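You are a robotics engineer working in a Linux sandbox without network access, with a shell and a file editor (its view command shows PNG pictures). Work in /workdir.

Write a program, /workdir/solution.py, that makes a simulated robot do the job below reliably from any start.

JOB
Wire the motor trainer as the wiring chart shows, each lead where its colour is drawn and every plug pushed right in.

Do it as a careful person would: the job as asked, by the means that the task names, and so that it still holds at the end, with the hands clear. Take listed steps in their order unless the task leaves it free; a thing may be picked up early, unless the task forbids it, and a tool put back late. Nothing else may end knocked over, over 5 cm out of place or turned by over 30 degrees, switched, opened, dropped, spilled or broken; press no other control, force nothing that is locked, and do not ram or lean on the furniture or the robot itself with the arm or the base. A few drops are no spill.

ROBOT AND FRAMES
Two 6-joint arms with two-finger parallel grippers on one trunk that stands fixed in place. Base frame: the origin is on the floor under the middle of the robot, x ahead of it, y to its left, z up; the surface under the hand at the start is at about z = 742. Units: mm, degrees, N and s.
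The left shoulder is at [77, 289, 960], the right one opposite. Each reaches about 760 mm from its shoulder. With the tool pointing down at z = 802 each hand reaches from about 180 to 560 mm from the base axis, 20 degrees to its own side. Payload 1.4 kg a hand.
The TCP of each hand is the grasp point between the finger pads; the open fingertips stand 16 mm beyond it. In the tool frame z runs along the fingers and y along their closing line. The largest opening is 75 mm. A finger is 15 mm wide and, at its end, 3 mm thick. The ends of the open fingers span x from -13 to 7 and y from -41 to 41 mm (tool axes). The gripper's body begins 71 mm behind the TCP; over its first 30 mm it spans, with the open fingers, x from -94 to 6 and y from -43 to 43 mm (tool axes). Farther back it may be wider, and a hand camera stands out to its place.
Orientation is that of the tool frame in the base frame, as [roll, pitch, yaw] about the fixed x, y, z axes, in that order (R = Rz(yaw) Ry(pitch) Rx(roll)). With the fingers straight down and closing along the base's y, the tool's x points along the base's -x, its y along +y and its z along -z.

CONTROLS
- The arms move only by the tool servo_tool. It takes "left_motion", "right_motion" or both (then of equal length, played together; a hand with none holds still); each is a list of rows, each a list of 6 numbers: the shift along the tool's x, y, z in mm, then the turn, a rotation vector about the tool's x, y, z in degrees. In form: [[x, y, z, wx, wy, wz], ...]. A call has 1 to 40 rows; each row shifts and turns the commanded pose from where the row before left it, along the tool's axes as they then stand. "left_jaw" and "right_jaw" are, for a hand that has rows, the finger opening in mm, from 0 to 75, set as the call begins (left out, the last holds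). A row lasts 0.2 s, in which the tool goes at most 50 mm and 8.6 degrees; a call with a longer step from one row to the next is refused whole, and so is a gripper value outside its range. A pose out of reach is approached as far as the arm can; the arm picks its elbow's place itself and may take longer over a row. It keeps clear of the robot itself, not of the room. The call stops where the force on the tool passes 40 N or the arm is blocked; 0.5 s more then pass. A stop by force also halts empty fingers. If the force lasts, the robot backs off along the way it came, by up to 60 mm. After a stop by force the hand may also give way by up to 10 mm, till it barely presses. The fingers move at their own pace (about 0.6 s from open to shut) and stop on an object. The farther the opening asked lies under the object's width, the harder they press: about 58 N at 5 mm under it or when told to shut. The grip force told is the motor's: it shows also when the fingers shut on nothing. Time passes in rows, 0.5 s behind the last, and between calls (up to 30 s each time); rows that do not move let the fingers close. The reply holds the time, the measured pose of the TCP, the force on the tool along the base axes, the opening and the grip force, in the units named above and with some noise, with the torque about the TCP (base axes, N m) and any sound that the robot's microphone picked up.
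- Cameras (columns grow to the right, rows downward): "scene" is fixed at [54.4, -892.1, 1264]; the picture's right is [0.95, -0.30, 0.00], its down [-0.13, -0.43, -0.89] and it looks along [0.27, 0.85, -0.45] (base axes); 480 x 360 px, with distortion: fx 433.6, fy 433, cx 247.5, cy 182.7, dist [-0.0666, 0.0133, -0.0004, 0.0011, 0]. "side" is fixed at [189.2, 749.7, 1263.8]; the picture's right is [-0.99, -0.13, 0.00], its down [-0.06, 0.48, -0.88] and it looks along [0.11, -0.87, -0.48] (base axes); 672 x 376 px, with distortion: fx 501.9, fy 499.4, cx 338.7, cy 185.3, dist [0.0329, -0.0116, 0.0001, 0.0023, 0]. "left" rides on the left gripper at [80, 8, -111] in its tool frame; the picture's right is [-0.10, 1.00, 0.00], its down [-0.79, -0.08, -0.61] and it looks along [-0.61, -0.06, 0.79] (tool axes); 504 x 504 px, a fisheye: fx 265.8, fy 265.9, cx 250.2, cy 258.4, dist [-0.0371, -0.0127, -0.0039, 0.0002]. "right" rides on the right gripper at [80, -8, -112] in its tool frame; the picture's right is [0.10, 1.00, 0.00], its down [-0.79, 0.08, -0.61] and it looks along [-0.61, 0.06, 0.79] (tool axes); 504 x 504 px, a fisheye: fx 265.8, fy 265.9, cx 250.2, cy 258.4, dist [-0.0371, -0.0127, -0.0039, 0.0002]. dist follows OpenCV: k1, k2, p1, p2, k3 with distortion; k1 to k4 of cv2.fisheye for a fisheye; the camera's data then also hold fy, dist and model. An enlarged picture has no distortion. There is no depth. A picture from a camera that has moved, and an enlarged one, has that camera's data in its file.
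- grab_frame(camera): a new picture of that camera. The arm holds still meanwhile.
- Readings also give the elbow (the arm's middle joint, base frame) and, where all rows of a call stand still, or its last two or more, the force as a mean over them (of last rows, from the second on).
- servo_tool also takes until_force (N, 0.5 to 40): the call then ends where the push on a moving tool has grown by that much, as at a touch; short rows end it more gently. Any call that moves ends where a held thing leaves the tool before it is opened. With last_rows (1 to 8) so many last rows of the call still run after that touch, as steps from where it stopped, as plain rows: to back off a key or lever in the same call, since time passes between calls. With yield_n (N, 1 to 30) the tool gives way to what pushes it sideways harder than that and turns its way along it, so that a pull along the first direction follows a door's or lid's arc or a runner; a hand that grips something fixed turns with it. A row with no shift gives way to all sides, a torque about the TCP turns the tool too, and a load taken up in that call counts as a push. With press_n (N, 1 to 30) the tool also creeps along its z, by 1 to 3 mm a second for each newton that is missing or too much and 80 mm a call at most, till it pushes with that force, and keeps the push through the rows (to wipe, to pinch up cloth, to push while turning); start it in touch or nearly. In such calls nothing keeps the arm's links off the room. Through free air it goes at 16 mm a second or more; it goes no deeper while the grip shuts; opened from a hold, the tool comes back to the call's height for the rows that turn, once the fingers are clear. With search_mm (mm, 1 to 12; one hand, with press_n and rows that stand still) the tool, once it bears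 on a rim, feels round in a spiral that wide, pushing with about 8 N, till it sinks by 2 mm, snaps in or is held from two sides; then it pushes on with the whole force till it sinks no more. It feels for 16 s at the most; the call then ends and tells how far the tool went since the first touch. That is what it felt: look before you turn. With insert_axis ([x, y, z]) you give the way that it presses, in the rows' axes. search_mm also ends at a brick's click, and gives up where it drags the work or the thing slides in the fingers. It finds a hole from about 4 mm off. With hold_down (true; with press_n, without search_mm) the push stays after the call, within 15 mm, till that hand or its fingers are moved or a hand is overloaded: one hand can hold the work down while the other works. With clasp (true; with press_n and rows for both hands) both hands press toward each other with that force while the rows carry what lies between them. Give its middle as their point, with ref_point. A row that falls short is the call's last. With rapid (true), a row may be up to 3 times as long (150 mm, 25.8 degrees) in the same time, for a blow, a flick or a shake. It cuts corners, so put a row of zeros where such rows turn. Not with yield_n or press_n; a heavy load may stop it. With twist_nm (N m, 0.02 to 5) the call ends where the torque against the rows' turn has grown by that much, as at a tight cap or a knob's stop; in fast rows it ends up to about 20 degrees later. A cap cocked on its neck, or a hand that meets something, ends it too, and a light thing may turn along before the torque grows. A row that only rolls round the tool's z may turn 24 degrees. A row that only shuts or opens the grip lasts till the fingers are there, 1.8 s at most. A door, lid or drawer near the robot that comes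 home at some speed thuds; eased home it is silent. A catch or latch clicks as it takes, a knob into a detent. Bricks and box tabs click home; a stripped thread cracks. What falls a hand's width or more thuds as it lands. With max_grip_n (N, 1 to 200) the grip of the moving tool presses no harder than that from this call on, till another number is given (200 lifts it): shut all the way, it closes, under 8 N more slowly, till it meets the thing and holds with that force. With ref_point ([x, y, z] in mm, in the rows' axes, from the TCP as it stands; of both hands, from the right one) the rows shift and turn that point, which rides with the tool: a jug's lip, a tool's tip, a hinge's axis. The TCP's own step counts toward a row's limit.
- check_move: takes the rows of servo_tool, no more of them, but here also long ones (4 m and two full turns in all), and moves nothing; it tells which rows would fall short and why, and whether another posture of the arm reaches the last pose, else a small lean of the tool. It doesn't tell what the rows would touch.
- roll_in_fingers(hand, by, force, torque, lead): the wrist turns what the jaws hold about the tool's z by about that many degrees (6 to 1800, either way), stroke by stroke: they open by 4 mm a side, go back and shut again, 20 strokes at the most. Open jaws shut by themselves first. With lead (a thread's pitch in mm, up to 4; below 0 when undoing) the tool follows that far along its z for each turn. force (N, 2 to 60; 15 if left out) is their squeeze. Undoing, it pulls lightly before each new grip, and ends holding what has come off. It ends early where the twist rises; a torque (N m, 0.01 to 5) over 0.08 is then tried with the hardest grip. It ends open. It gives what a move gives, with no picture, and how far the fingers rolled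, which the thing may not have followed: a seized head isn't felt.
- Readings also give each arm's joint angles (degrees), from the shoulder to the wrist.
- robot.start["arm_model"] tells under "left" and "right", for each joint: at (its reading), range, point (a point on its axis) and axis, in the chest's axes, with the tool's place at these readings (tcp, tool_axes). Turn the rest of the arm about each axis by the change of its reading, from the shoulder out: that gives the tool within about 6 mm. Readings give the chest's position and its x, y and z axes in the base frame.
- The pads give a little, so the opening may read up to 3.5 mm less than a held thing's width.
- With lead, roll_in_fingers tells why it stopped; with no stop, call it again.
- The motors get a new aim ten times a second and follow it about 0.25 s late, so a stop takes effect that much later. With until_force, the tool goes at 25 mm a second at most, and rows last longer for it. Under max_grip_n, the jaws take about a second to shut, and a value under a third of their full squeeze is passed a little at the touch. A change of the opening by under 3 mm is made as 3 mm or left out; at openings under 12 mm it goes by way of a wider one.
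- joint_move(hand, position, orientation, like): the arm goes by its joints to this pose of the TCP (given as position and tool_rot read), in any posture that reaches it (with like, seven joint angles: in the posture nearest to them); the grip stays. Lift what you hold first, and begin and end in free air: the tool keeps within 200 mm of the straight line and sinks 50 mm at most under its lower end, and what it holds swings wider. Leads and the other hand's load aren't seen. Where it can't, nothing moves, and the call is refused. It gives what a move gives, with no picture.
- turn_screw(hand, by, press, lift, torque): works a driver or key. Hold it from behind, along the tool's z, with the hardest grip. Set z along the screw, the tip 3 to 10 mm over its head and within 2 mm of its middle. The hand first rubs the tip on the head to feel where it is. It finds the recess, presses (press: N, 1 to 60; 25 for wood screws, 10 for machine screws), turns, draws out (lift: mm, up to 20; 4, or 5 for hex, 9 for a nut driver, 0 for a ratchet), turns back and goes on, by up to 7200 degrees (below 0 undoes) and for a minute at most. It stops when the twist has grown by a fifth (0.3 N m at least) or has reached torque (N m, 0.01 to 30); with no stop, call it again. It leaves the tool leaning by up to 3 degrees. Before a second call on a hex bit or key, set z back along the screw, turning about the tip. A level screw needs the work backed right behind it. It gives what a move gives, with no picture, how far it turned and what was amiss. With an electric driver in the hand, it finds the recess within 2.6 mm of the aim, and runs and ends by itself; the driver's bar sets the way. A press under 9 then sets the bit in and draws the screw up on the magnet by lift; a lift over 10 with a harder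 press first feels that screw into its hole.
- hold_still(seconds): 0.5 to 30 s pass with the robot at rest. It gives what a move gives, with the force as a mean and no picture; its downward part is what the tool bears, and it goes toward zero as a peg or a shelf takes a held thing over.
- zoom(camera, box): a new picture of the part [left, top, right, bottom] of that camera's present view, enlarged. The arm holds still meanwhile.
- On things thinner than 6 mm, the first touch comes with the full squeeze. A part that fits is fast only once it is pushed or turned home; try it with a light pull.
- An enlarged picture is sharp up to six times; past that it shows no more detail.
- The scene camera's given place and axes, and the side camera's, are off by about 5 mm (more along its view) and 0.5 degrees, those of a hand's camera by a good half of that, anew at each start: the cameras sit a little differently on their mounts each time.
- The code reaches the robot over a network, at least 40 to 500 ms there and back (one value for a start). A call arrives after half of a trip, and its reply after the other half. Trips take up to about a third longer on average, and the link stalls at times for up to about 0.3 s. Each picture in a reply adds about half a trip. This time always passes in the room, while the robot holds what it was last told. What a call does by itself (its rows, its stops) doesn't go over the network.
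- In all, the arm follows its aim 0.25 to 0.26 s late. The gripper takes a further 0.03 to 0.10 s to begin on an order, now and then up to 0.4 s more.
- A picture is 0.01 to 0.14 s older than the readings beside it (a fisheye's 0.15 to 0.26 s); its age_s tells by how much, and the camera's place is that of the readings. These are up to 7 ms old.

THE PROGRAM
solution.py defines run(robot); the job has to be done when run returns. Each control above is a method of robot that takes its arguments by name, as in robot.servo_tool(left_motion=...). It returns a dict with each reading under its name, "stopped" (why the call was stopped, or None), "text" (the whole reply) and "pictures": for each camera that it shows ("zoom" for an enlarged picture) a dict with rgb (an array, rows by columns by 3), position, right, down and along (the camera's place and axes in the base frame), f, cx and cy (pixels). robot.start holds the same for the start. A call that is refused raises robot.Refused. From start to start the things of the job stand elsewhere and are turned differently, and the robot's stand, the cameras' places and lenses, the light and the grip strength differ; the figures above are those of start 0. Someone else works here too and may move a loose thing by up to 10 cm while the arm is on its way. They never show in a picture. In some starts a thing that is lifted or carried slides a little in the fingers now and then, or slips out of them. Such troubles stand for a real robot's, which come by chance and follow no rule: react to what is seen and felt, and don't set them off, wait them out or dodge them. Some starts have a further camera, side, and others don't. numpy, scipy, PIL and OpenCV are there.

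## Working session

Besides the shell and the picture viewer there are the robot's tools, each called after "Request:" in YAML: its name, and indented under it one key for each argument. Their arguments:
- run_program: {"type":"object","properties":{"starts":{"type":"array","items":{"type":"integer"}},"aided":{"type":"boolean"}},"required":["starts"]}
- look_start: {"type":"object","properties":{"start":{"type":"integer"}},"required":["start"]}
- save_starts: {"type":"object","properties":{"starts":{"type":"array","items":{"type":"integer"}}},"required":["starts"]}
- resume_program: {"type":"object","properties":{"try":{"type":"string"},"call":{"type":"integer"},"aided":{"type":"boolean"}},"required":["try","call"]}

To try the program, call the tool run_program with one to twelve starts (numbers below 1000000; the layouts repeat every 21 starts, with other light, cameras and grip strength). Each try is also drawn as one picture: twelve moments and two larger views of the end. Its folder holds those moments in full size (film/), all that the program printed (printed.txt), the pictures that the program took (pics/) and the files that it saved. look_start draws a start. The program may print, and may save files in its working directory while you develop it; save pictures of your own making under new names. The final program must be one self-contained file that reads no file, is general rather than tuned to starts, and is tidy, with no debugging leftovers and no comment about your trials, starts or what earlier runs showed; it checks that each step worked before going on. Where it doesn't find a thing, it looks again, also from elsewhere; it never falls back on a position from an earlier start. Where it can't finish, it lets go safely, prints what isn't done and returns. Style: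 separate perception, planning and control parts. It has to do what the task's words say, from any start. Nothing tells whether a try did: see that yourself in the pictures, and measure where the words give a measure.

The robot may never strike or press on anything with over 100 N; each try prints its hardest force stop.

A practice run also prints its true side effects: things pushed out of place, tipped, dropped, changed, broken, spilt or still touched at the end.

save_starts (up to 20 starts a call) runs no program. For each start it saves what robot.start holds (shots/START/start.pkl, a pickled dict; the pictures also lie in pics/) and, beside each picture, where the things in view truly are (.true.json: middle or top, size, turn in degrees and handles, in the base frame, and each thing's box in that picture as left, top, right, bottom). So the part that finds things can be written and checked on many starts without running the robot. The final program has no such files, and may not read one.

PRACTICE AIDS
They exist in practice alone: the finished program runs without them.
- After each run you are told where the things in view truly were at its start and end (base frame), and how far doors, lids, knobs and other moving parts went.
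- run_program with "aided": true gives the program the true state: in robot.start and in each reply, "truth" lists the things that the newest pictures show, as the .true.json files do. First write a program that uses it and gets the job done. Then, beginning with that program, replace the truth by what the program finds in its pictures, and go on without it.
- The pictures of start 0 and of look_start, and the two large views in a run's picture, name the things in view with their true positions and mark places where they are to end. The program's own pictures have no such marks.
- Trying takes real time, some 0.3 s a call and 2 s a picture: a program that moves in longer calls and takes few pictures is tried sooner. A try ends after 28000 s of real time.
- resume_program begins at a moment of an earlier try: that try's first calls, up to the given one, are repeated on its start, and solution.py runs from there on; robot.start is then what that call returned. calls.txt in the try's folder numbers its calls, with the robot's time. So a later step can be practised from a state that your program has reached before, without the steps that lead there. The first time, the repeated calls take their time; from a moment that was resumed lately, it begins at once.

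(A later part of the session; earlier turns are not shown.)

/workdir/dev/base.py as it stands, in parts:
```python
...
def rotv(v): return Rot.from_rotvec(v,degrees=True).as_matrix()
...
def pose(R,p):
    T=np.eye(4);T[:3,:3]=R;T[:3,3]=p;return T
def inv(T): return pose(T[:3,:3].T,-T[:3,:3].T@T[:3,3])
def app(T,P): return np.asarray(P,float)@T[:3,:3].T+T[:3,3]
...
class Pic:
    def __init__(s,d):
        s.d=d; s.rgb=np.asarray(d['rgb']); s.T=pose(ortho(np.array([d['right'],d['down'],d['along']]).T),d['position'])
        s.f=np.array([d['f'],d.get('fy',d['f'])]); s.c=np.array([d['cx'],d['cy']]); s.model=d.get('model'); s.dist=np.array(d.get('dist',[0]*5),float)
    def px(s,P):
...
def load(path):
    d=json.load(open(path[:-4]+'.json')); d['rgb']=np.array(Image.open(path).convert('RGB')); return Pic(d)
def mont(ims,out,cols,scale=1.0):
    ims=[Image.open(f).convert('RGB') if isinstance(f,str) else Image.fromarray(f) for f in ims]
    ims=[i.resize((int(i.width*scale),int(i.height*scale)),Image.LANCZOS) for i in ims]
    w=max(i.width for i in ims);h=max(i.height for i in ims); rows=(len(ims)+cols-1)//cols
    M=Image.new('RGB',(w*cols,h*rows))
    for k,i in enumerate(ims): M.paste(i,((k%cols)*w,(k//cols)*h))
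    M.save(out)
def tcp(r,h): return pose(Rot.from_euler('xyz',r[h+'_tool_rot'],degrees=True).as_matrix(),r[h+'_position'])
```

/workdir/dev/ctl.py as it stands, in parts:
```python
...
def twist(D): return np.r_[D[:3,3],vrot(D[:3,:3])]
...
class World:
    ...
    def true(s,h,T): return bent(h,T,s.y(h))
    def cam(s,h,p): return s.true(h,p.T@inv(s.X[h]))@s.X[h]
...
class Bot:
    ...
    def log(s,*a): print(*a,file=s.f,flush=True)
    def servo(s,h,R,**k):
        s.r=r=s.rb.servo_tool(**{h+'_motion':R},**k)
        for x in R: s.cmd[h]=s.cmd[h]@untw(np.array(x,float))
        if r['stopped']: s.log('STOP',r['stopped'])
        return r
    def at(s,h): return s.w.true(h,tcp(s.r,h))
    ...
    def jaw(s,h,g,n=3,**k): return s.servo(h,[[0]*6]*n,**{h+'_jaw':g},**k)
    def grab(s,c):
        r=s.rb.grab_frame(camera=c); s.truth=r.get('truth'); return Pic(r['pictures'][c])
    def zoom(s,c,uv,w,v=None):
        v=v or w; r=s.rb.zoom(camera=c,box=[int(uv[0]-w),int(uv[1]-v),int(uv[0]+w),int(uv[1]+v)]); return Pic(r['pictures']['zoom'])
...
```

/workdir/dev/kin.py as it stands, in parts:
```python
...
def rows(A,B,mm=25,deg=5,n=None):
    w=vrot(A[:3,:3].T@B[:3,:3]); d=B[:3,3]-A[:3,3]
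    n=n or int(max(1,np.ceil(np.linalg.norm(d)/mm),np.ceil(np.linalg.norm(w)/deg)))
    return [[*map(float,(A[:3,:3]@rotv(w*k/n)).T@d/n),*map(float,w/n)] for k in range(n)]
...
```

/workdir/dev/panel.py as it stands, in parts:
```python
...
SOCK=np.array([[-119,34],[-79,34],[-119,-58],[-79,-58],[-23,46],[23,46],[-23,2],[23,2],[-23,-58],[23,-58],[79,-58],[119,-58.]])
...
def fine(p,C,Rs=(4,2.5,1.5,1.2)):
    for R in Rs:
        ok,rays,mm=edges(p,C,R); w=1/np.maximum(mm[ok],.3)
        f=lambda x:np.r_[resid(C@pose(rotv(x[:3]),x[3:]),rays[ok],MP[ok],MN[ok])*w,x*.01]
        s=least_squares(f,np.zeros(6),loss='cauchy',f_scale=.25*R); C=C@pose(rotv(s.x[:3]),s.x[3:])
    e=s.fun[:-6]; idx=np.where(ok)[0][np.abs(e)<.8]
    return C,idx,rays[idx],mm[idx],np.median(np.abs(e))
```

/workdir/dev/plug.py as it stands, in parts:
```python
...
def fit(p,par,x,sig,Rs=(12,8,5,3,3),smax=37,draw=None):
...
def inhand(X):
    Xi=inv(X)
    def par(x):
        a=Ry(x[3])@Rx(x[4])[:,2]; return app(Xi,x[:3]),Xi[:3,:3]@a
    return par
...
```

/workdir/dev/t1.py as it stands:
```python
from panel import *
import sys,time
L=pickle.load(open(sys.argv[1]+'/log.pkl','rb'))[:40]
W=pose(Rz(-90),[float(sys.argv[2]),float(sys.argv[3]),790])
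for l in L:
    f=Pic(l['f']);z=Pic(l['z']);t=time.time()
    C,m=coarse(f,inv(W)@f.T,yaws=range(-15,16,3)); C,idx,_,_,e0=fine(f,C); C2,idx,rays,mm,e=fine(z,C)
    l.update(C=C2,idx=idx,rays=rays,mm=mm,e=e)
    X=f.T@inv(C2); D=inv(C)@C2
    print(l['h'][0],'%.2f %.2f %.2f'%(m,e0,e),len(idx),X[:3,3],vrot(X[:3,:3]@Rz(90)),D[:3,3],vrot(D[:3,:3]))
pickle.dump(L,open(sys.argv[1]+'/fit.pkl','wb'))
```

View /workdir/v/a.png

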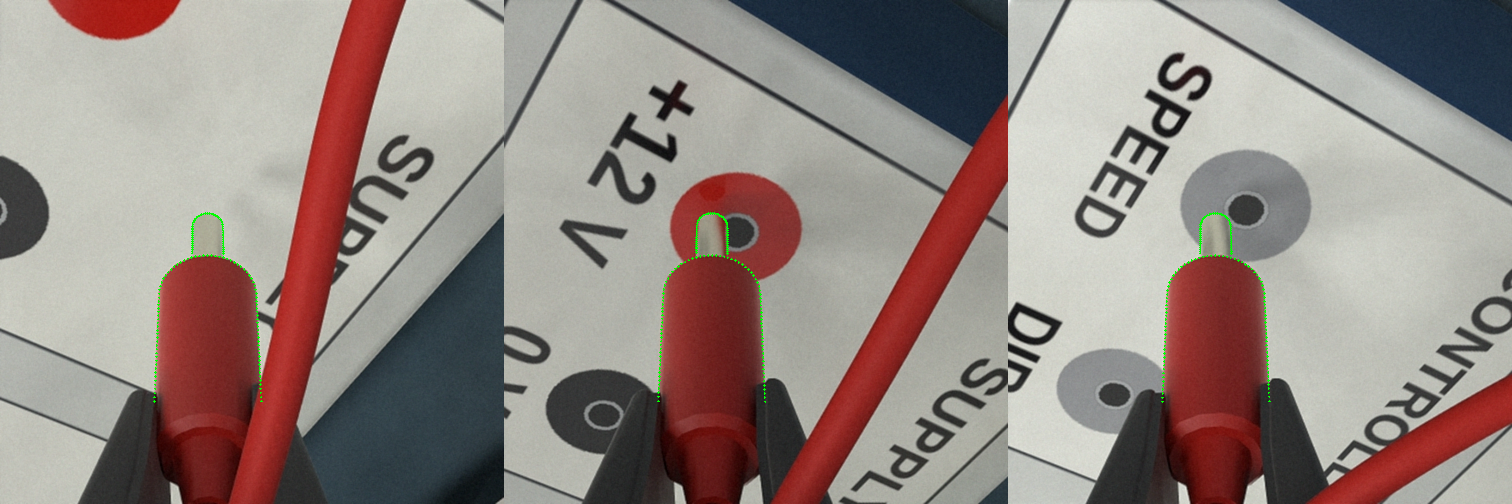

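```bash
cd /workdir/dev; sed -i "s/s.c=np.array(\[d\['cx'\],d\['cy'\]\])/s.c=np.array([d['cx'],d['cy']])-.5/" base.py; python3 t1.py ../runs/004_start0 400 -50 | awk 'NR%8==1'; cat > ins.py <<'E'
from plug import *
class S: start={'left_position':[0,0,0],'right_position':[0,0,0],'left_tool_rot':[0,0,0],'right_tool_rot':[0,0,0]}
class Ins(Bot):
    def __init__(b,robot,path):
        w,cmd,_=pickle.load(open(path,'rb')); Bot.__init__(b,S,w); b.rb=robot; b.cmd=cmd; b.h='left'; b.jaw('left',0,1); b.x=np.array([11.2,-4.3,50.2,8.5,.6])
    def meas(b,tag,hole,refit=True):
        h=b.h; X=b.w.X[h]; p=b.grab(h); C=inv(b.w.W())@b.w.cam(h,p); C,*_=fine(p,C,(6,4,2.5,1.5,1.2))
        z=b.zoom(h,[250,200],48); C=C@inv(p.T)@z.T; im=z.rgb.copy()
        x,e=fit(z,inhand(X),b.x,np.array([20,20,20,20,5]) if refit else np.array([2,2,2,1,1]),draw=im)
        if refit: b.x=x
        T=C@inv(X); tip=app(T,x[:3])-[*hole,0]; a=T[:3,:3]@Ry(x[3])@Rx(x[4])[:,2]; b.ims.append(im[100:440,80:340])
        t=[t for t in (b.truth or []) if t['name']=='red plug' and t['centre'][2]>770]
        b.log(tag,'tip',tip,'lean',np.degrees(a[:2]),'x',x,'F',b.r.get(h+'_mean force',b.r[h+'_force']),'defl',twist(inv(b.cmd[h])@tcp(b.r,h)),[(q['centre'][2],q.get('tilt')) for q in t]); return tip,a
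    def shift(b,d,rot=(0,0,0),n=None,**k):
        h=b.h; T=b.cmd[h]; Wr=b.w.W()[:3,:3]; M=tcp(b.r,h)[:3,:3]@b.at(h)[:3,:3].T@Wr; tp=app(T,b.x[:3])
        R=rotv(M@np.array(rot,float)); N=pose(R@T[:3,:3],tp+M@np.array(d,float)+R@(T[:3,3]-tp))
        return b.servo(h,rows(T,N,5,3,n)+[[0]*6]*2,**k)
    def align(b,hole,off=(0,0),z=3):
        for k in range(4):
            tip,a=b.meas('al',hole); e=np.array([*off,z])-tip; r=np.degrees(np.cross(a,[0,0,-1]))
            if k and np.linalg.norm(e[:2])<.4: break
            if k<3: b.shift(e*(1 if k==0 else .8),r if k<2 else (0,0,0))
E
cat > ../solution.py <<'E'
import sys; sys.path.insert(0,'/workdir/dev')
from ins import *
def run(robot):
    b=Ins(robot,'/workdir/runs/009_start0/w.pkl'); hole=SOCK[2]
    b.align(hole)
    for k in range(12):
        r=b.shift([0,0,-3 if k<6 else -4]); b.meas('dn%d'%k,hole,False)
        b.log('   ',[(k,v) for k,v in r.items() if not k.startswith(('left','right','chest','text','truth','pict','clock'))])
        if r['stopped']: break
    for k in range(9):
        r=b.shift([0,0,6]); b.meas('up%d'%k,hole,False)
    mont(b.ims,'a.png',9,.8)
E
```

```text
l 4.37 0.13 0.07 484 [383.87 -83.48 798.06] [-3.13  0.19  7.62] [-0.2  -0.12  0.16] [0.02 0.   0.02]
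l 4.48 0.13 0.05 611 [387.91 -85.57 799.87] [-3.43  0.05  7.59] [ 0.24 -0.09  0.59] [ 0.06 -0.08 -0.06]
l 4.29 0.15 0.04 570 [389.6  -89.85 802.03] [-3.4  -0.79  7.37] [0.22 0.02 0.48] [ 0.07 -0.09 -0.03]
r 3.98 0.14 0.04 560 [392.89 -77.91 791.57] [-2.01  1.58  8.87] [ 0.49 -0.71  0.57] [-0.06 -0.16 -0.06]
r 4.21 0.13 0.06 549 [395.17 -78.22 790.86] [-1.54  1.02  8.34] [0.32 0.3  0.25] [ 0.11 -0.12 -0.03]
```

Request:
resume_program:
  try: "009_start0"
  call: 96
  aided: true

```text
start 0: the program ran to its end; ended at 137 s after 75 calls; force stops 0; side effects: mt red lead b is still touched; mt red lead is still touched; picture: runs/010_start0/film.png
truly, at the start (base frame, mm): red patch lead middle [292.0, 246.0, 745.0]; red plug middle [250.0, 156.0, 748.0], turned 162.0 degrees; red plug middle [290.0, 151.0, 748.0], turned 164.0 degrees; black patch lead middle [350.0, 220.0, 745.0]; black plug middle [329.0, 126.0, 748.0], turned -4.0 degrees; black plug middle [371.0, 125.0, 748.0], turned 2.0 degrees; yellow patch lead middle [534.0, 247.0, 745.0]; yellow plug middle [467.0, 177.0, 748.0], turned -29.0 degrees; yellow plug middle [503.0, 155.0, 748.0], turned -29.0 degrees; green patch lead middle [274.0, -375.0, 745.0]; green plug middle [234.0, -287.0, 748.0], turned -169.0 degrees; green plug middle [275.0, -278.0, 748.0], turned 13.0 degrees; blue patch lead middle [358.0, -416.0, 745.0]; blue plug middle [352.0, -319.0, 748.0], turned -9.0 degrees; blue plug middle [393.0, -326.0, 748.0], turned 170.0 degrees; orange patch lead middle [425.0, -369.0, 745.0]
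truly, at the end (base frame, mm): red patch lead middle [342.0, 105.0, 824.0]; red plug middle [254.0, 139.0, 751.0], turned 99.0 degrees; red plug middle [322.0, 37.0, 827.0], turned -59.0 degrees; black patch lead middle [350.0, 220.0, 745.0]; black plug middle [329.0, 126.0, 748.0], turned -4.0 degrees; black plug middle [371.0, 125.0, 748.0], turned 2.0 degrees; yellow patch lead middle [534.0, 247.0, 745.0]; yellow plug middle [467.0, 177.0, 748.0], turned -29.0 degrees; yellow plug middle [503.0, 155.0, 748.0], turned -29.0 degrees; green patch lead middle [274.0, -375.0, 745.0]; green plug middle [234.0, -287.0, 748.0], turned -169.0 degrees; green plug middle [275.0, -278.0, 748.0], turned 13.0 degrees; blue patch lead middle [358.0, -416.0, 745.0]; blue plug middle [352.0, -319.0, 748.0], turned -9.0 degrees; blue plug middle [393.0, -326.0, 748.0], turned 170.0 degrees; orange patch lead middle [425.0, -369.0, 745.0]
```

```bash
cd /workdir; d=$(ls -d runs/*|tail -1); grep -v "stopped', None)\]" $d/log.txt; cp $d/a.png v/
```

```text
al tip [-0.85 -5.2   8.78] lean [2.95 1.5 ] x [11.22 -4.31 50.09  8.48  0.73] F [0.83, -0.48, -0.48] defl [ 1.37  0.3   1.87  0.38  0.38 -0.13] [(825.0, 1)]
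al tip [1.92 0.12 5.95] lean [0.51 0.8 ] x [11.21 -4.26 50.07  8.43  0.62] F [-2.16, 2.27, -0.72] defl [ 0.37 -0.7  -0.1   0.19 -0.48 -0.21] [(822.0, 2)]
al tip [ 1.3  -0.91  3.52] lean [-0.27  0.08] x [11.2  -4.25 50.15  8.53  0.59] F [-1.91, 1.28, -0.17] defl [ 0.22 -1.14 -0.04 -0.05 -0.37 -0.28] [(820.0, 2)]
al tip [ 1.18 -0.66  3.47] lean [-0.3   0.09] x [11.2  -4.24 50.18  8.56  0.57] F [-0.57, -0.04, -0.19] defl [-0.29 -1.86 -0.4  -0.05 -0.37 -0.28] [(820.0, 2)]
dn0 tip [ 1.15 -0.53  2.41] lean [-0.29  0.05] x [11.21 -4.24 50.12  8.54  0.58] F [-0.43, -0.39, 0.86] defl [-0.79 -1.54 -2.24 -0.05 -0.37 -0.28] [(819.0, 2)]
dn1 tip [ 0.99 -0.45  2.02] lean [-0.35 -0.02] x [11.16 -4.27 50.3   8.6   0.63] F [0.11, -0.33, 2.68] defl [-1.13 -1.51 -4.82 -0.05 -0.37 -0.28] [(819.0, 3)]
dn2 tip [ 0.61 -0.35  1.73] lean [-0.39  0.1 ] x [11.22 -4.24 50.13  8.54  0.61] F [-0.08, 0.17, 3.55] defl [-1.14 -1.62 -7.15 -0.15 -0.27 -0.29] [(818.0, 3)]
dn3 tip [-0.79 -0.31  0.52] lean [-1.16 -0.22] x [11.4  -4.24 50.24  9.23  0.55] F [-1.34, 1.06, 5.16] defl [-0.43 -0.52 -9.13 -0.25 -0.17 -0.29] [(817.0, 3)]
dn4 tip [ 1.87  1.26 -4.25] lean [5.25 3.55] x [ 8.25 -4.63 51.67  1.6   1.44] F [0.6, -1.04, 5.07] defl [-0.18 -0.64 -8.16 -0.25  0.03 -0.29] [(813.0, 3)]
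dn5 tip [-0.01  0.18 -5.28] lean [0.93 0.97] x [10.31 -4.37 50.93  6.71  0.85] F [-0.24, 0.3, 4.31] defl [-0.2  -0.6  -9.78 -0.25 -0.07 -0.29] [(812.0, 3)]
dn6 tip [-1.09 -0.39 -7.09] lean [-1.32 -0.24] x [11.33 -4.2  50.51  9.25  0.46] F [-0.09, 0.14, 6.94] defl [ -0.17  -0.53 -11.41  -0.25  -0.07  -0.29] [(810.0, 3)]
dn7 tip [-1.01 -0.36 -7.19] lean [-1.2  -0.26] x [11.27 -4.23 50.59  9.17  0.52] F [-0.37, 0.18, 9.47] defl [ -0.67  -0.65 -15.07  -0.25  -0.07  -0.29] [(810.0, 3)]
dn8 tip [-0.49 -0.06 -7.79] lean [-0.16  0.41] x [10.79 -4.29 51.    7.99  0.63] F [-0.42, 0.51, 11.29] defl [ -1.21  -0.69 -18.52  -0.25  -0.07  -0.29] [(810.0, 3)]
dn9 tip [-0.78 -0.24 -7.8 ] lean [-0.84 -0.02] x [11.14 -4.27 50.75  8.8   0.57] F [-1.12, 0.9, 12.54] defl [ -1.75  -0.44 -21.99  -0.25  -0.07  -0.29] [(809.0, 3)]
dn10 tip [-3.13 -1.72 -7.07] lean [-6.22 -3.41] x [13.76 -4.01 49.38 15.2  -0.03] F [-0.84, 0.59, 13.83] defl [ -2.3   -0.91 -25.53  -0.23  -0.17  -0.19] [(809.0, 3)]
dn11 tip [-2.84 -1.45 -7.59] lean [-5.31 -2.73] x [13.34 -4.02 49.52 14.07  0.01] F [-1.83, 1.95, 15.76] defl [ -2.71  -0.73 -28.71  -0.23  -0.17  -0.19] [(809.0, 3)]
up0 tip [-2.82 -1.45 -7.65] lean [-5.23 -2.7 ] x [13.34 -4.03 49.5  14.04  0.02] F [-1.14, 1.22, 12.03] defl [ -1.86  -0.7  -23.08  -0.23  -0.17  -0.19] [(809.0, 3)]
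up1 tip [-2.77 -1.45 -7.74] lean [-5.17 -2.77] x [13.28 -4.07 49.58 14.01  0.09] F [-1.09, 1.59, 8.6] defl [ -0.82  -0.74 -17.58  -0.23  -0.17  -0.19] [(809.0, 3)]
up2 tip [-2.8  -1.49 -7.59] lean [-5.09 -2.76] x [13.27 -4.07 49.5  13.9   0.11] F [-0.75, 0.49, 6.11] defl [ -0.05  -0.36 -12.04  -0.23  -0.17  -0.19] [(809.0, 3)]
up3 tip [-2.72 -1.46 -7.76] lean [-5.11 -2.88] x [13.2  -4.1  49.68 13.97  0.16] F [-1.42, 1.37, 2.39] defl [ 0.54 -0.54 -6.66 -0.13 -0.17 -0.19] [(809.0, 3)]
up4 tip [-2.79 -1.42 -7.6 ] lean [-5.19 -2.71] x [13.22 -4.   49.56 13.94 -0.04] F [-0.84, 1.46, -1.59] defl [ 1.37 -0.65 -1.12 -0.13 -0.17 -0.19] [(809.0, 3)]
up5 tip [-2.81 -1.49 -7.58] lean [-5.2  -2.88] x [13.18 -4.06 49.61 13.99  0.06] F [-0.77, 0.86, -4.21] defl [ 2.36 -0.62  4.48 -0.13 -0.17 -0.19] [(809.0, 3)]
up6 tip [-2.76 -1.55 -7.54] lean [-5.2  -2.87] x [13.21 -4.04 49.48 13.97  0.04] F [-1.63, 1.57, -6.43] defl [ 3.69 -0.67  9.92 -0.13  0.03 -0.19] [(809.0, 3)]
up7 tip [-0.45  0.14  5.47] lean [-0.2   0.19] x [10.86 -4.25 50.14  8.09  0.57] F [0.73, -0.81, -1.41] defl [ 1.06 -0.45  3.28 -0.03 -0.07 -0.19] [(822.0, 2)]
up8 tip [-2.64 -1.65 10.39] lean [-0.6  -0.16] x [10.87 -4.27 50.07  8.07  0.64] F [0.01, -0.08, -1.09] defl [ 3.25 -0.29  4.18 -0.13  0.43 -0.2 ] [(827.0, 3)]
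```

View /workdir/v/a.png

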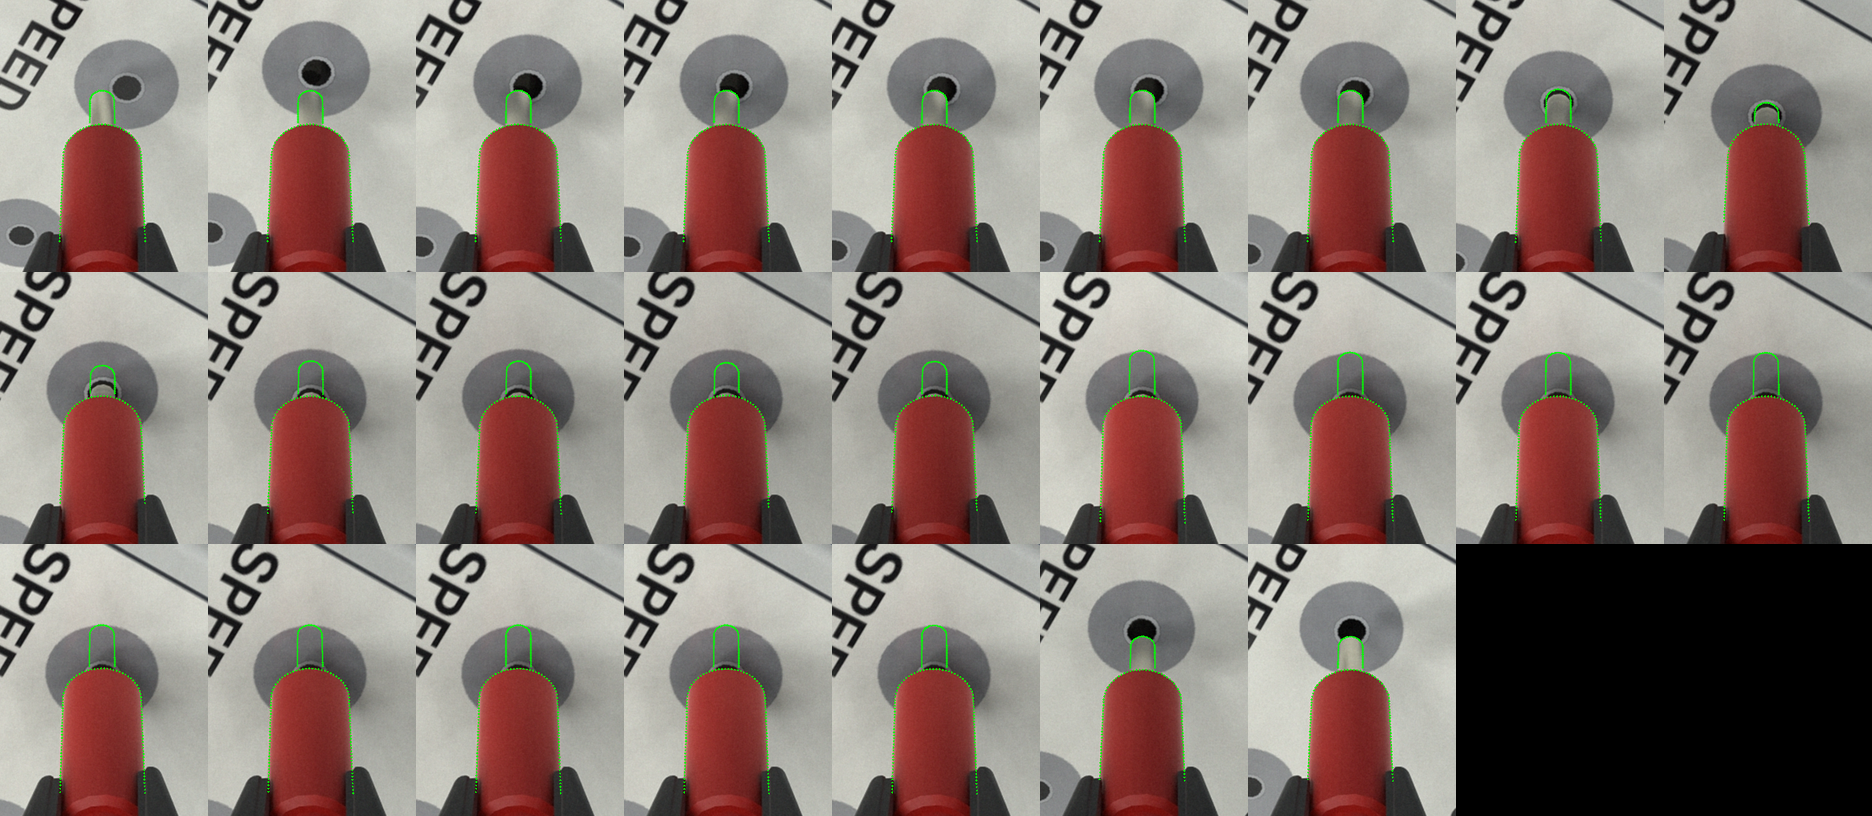

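```bash
cd /workdir/dev; cat >> ins.py <<'E'
    def jac(b,q,pt):
        T,P,A=fk(b.h,q,True); return np.r_[np.cross(A,app(T,pt)-P).T/1000,A.T]
    def torques(b):
        h=b.h; q=ik(h,tcp(b.r,h)); tau=-b.jac(q,[0,0,0]).T@np.r_[b.r.get(h+'_mean force',b.r[h+'_force']),b.r[h+'_moment']]; dq=np.radians(ik(h,b.cmd[h])-q)
        b.log('     tau',tau,'dq',np.degrees(dq),'K',(tau/dq).round())
    def push(b,T,F,K=np.array([80,80,80,10,10,10.])):
        h=b.h; q=ik(h,T); M=T[:3,:3]@b.w.true(h,T)[:3,:3].T
        N=fk(h,q+np.degrees(b.jac(q,b.x[:3]).T@np.r_[M@[0,0,-F],0,0,0]/K)); return b.servo(h,rows(b.cmd[h],N,5,2)+[[0]*6]*3)
E
cat > ../solution.py <<'E'
import sys; sys.path.insert(0,'/workdir/dev')
from ins import *
def run(robot):
    b=Ins(robot,'/workdir/runs/009_start0/w.pkl'); hole=SOCK[2]; h='left'
    b.align(hole); tip,a=b.meas('a',hole,False)
    T=tcp(b.r,h); M=T[:3,:3]@b.at(h)[:3,:3].T@b.w.W()[:3,:3]; T0=pose(T[:3,:3],T[:3,3]-M@tip)
    for z,F in ((0,3),(-5,5),(-10,8),(-14,12),(-16,16),(-16,20),(-16,25),(-16,30),(-16,35),(-16,0),(-16,-4),(-16,0)):
        r=b.push(pose(T0[:3,:3],T0[:3,3]+M@[0,0,z]),F); b.meas('%d %d'%(z,F),hole,False); b.torques()
        b.log('   ',[(k,v) for k,v in r.items() if not k.startswith(('left','right','chest','text','truth','pict','clock'))])
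    b.jaw(h,24); b.meas('open',hole,False)
    mont(b.ims,'a.png',9,.8)
E
```

```text
(no output)
```

Request:
resume_program:
  try: "009_start0"
  call: 96
  aided: true

```text
start 0: the program ran to its end; ended at 128 s after 53 calls; force stops 0; side effects: none; picture: runs/011_start0/film.png
truly, at the start (base frame, mm): red patch lead middle [292.0, 246.0, 745.0]; red plug middle [250.0, 156.0, 748.0], turned 162.0 degrees; red plug middle [290.0, 151.0, 748.0], turned 164.0 degrees; black patch lead middle [350.0, 220.0, 745.0]; black plug middle [329.0, 126.0, 748.0], turned -4.0 degrees; black plug middle [371.0, 125.0, 748.0], turned 2.0 degrees; yellow patch lead middle [534.0, 247.0, 745.0]; yellow plug middle [467.0, 177.0, 748.0], turned -29.0 degrees; yellow plug middle [503.0, 155.0, 748.0], turned -29.0 degrees; green patch lead middle [274.0, -375.0, 745.0]; green plug middle [234.0, -287.0, 748.0], turned -169.0 degrees; green plug middle [275.0, -278.0, 748.0], turned 13.0 degrees; blue patch lead middle [358.0, -416.0, 745.0]; blue plug middle [352.0, -319.0, 748.0], turned -9.0 degrees; blue plug middle [393.0, -326.0, 748.0], turned 170.0 degrees; orange patch lead middle [425.0, -369.0, 745.0]
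truly, at the end (base frame, mm): red patch lead middle [348.0, 103.0, 808.0]; red plug middle [254.0, 139.0, 751.0], turned 101.0 degrees; red plug middle [323.0, 37.0, 803.0], turned -59.0 degrees; black patch lead middle [350.0, 220.0, 745.0]; black plug middle [329.0, 126.0, 748.0], turned -4.0 degrees; black plug middle [371.0, 125.0, 748.0], turned 2.0 degrees; yellow patch lead middle [534.0, 247.0, 745.0]; yellow plug middle [467.0, 177.0, 748.0], turned -29.0 degrees; yellow plug middle [503.0, 155.0, 748.0], turned -29.0 degrees; green patch lead middle [274.0, -375.0, 745.0]; green plug middle [234.0, -287.0, 748.0], turned -169.0 degrees; green plug middle [275.0, -278.0, 748.0], turned 13.0 degrees; blue patch lead middle [358.0, -416.0, 745.0]; blue plug middle [352.0, -319.0, 748.0], turned -9.0 degrees; blue plug middle [393.0, -326.0, 748.0], turned 170.0 degrees; orange patch lead middle [425.0, -369.0, 745.0]
```

```bash
cd /workdir; d=$(ls -d runs/*|tail -1); grep -v "stopped', None)\]" $d/log.txt | sed 's/lean.*F \[/F [/' | tail -n +4; cp $d/a.png v/
```

```text
al tip [ 0.99 -0.28  3.74] F [-0.07, -0.4, -0.16] defl [-0.25 -2.18 -0.44 -0.04 -0.38 -0.28] [(820.0, 2)]
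a tip [ 1.03 -0.24  3.67] F [-0.07, -0.4, -0.16] defl [-0.25 -2.18 -0.44 -0.04 -0.38 -0.28] [(820.0, 2)]
0 3 tip [ 0.53  0.44 -1.77] F [-1.56, 1.14, 1.93] defl [-3.3  -0.29 -4.67 -0.   -0.89  0.09] [(815.0, 3)]
     tau [-0.16  0.45 -0.23 -0.47  0.05  0.02] dq [-0.04  0.74  0.15  0.   -0.03  0.03] K [   223.     35.    -88. -39030.    -99.     29.]
-5 5 tip [ 1.94  1.29 -4.2 ] F [-0.44, 0.42, 5.27] defl [ -6.6   -0.71 -10.84  -0.05  -1.45   0.08] [(813.0, 3)]
     tau [-0.02  1.78  0.98 -0.16  0.    0.01] dq [-0.11  1.4   0.79 -0.75 -0.1  -0.04] K [ 12.  73.  71.  12.  -1. -12.]
-10 8 tip [-3.32 -1.82 -6.76] F [-1.53, 0.89, 8.82] defl [-10.81  -0.6  -17.18   0.01  -2.43  -0.03] [(809.0, 3)]
     tau [-0.21  2.91  1.4  -0.42  0.12 -0.01] dq [-0.04  2.3   1.15 -1.02 -0.05 -0.1 ] K [ 335.   73.   70.   23. -124.    4.]
-14 12 tip [-2.51 -1.27 -8.17] F [-1.81, 1.99, 13.2] defl [-16.64  -1.71 -26.81   0.15  -3.52   0.14] [(808.0, 3)]
     tau [ 0.01  4.37  2.06 -0.63  0.05  0.  ] dq [-0.14  3.39  2.08 -1.95  0.04 -0.03] K [-4. 74. 57. 19. 66. -5.]
-16 16 tip [ -2.04  -0.93 -12.88] F [-1.44, 1.47, 15.67] defl [-21.29  -1.72 -31.42   0.14  -4.63   0.02] [(803.0, 2)]
     tau [-0.    5.34  2.83 -0.45  0.03 -0.01] dq [-0.12  4.07  2.36 -1.8   0.01 -0.15] K [  2.  75.  69.  14. 253.   6.]
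    [('stopped', None), ('heard', 'snap')]
-16 20 tip [ -2.36  -1.2  -12.77] F [-0.46, 0.57, 20.03] defl [-26.55  -2.35 -38.77   0.25  -5.93   0.09] [(803.0, 2)]
     tau [ 0.05  6.99  4.23 -0.18  0.05 -0.04] dq [-0.17  5.07  2.82 -1.95  0.09 -0.12] K [-18.  79.  86.   5.  32.  19.]
-16 25 tip [ -2.76  -1.42 -12.49] F [-1.29, 1.71, 23.96] defl [-33.03  -3.07 -47.67   0.4   -7.56   0.16] [(803.0, 1)]
     tau [ 0.06  8.28  4.67 -0.44  0.02  0.03] dq [-0.21  6.25  3.4  -2.07  0.19 -0.11] K [-15.  76.  79.  12.   6. -16.]
-16 30 tip [  1.75   0.67 -24.2 ] F [-2.0, 1.38, 27.48] defl [-37.41  -2.33 -54.54   0.51  -8.6   -0.08] [(803.0, 1)]
     tau [-0.23  9.38  5.22 -0.61  0.14  0.01] dq [-0.04  7.08  3.97 -2.44  0.3  -0.18] K [333.  76.  75.  14.  27.  -3.]
-16 35 tip [ -4.33  -0.54 -21.72] F [-1.78, 1.79, 31.25] defl [-41.99  -2.97 -61.7    0.65  -9.73  -0.02] [(803.0, 1)]
     tau [-0.02 10.68  5.94 -0.67  0.09 -0.02] dq [-0.09  7.95  4.55 -2.76  0.41 -0.16] K [17. 77. 75. 14. 13.  6.]
-16 0 tip [ -2.07  -1.08 -12.9 ] F [-1.48, 1.98, 0.41] defl [ 2.11 -0.71 -2.74 -0.28  0.2   0.09] [(803.0, 1)]
     tau [ 0.09 -0.11 -0.73 -0.54 -0.03  0.03] dq [-0.24  0.56 -0.29 -0.48 -0.32 -0.14] K [-21. -11. 146.  65.   6. -14.]
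-16 -4 tip [ -2.59  -1.36 -12.75] F [-1.07, 1.19, -3.06] defl [ 7.91  0.32  4.11 -0.3   1.51  0.01] [(803.0, 1)]
     tau [-0.   -1.3  -1.28 -0.41 -0.03  0.03] dq [-0.11 -0.46 -0.7  -0.36 -0.29 -0.08] K [  2. 163. 105.  64.   7. -22.]
-16 0 tip [ -2.14  -1.09 -12.76] F [-1.42, 1.41, 0.97] defl [ 1.73  0.06 -2.78 -0.2   0.3  -0.01] [(803.0, 1)]
     tau [ 0.01  0.13 -0.45 -0.44 -0.01 -0.03] dq [-0.07  0.42 -0.05 -0.68 -0.21 -0.07] K [ -6.  18. 551.  38.   3.  21.]
open tip [ -0.19   0.31 -11.91] F [-0.4, 0.5, 0.84] defl [ 0.35 -0.37 -2.5  -0.1  -0.1   0.  ] [(803.0, 1)]
```

View /workdir/v/a.png

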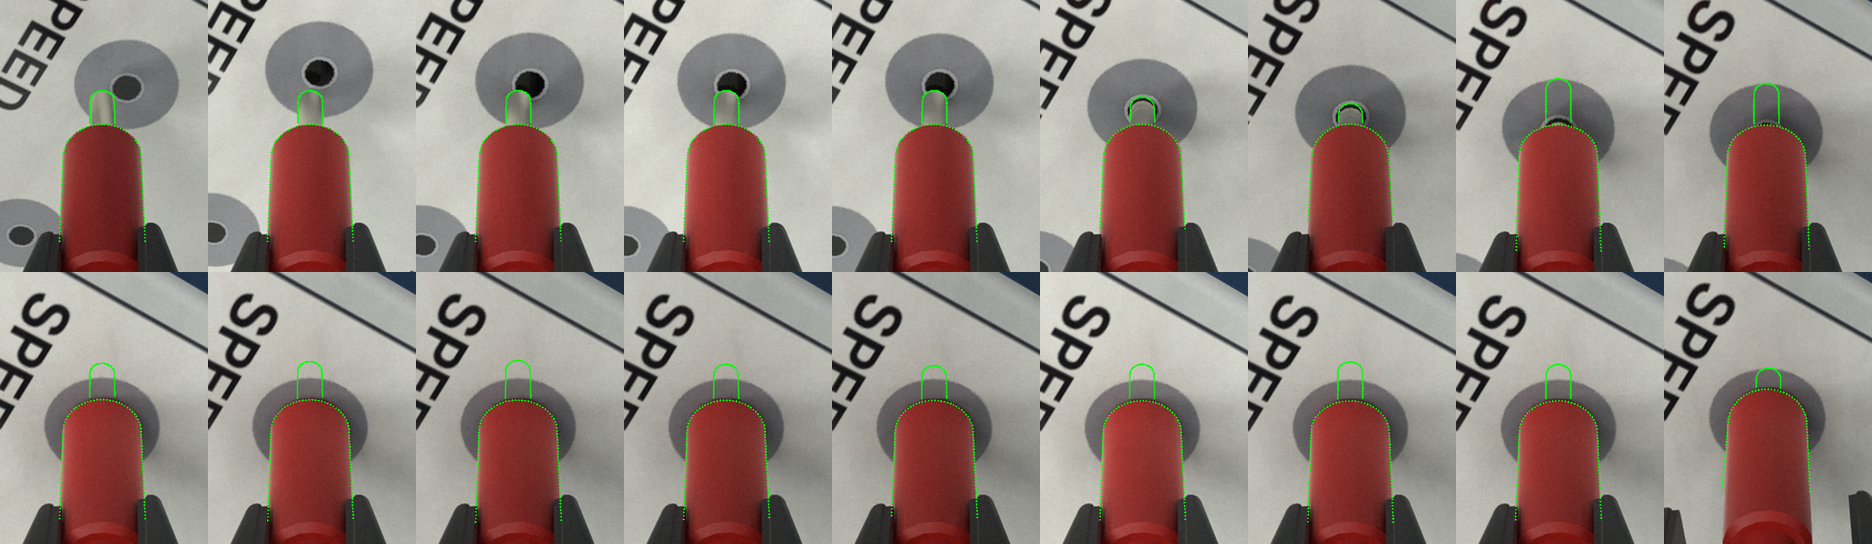

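```bash
cd /workdir; python3 -c "
from PIL import Image
import glob
print(Image.open('runs/011_start0/film.png').size, glob.glob('runs/011_start0/film/*')[-3:])"
```

```text
(1280, 1000) ['runs/011_start0/film/03_92s.png', 'runs/011_start0/film/09_122s.png', 'runs/011_start0/film/00_80s.png']
```

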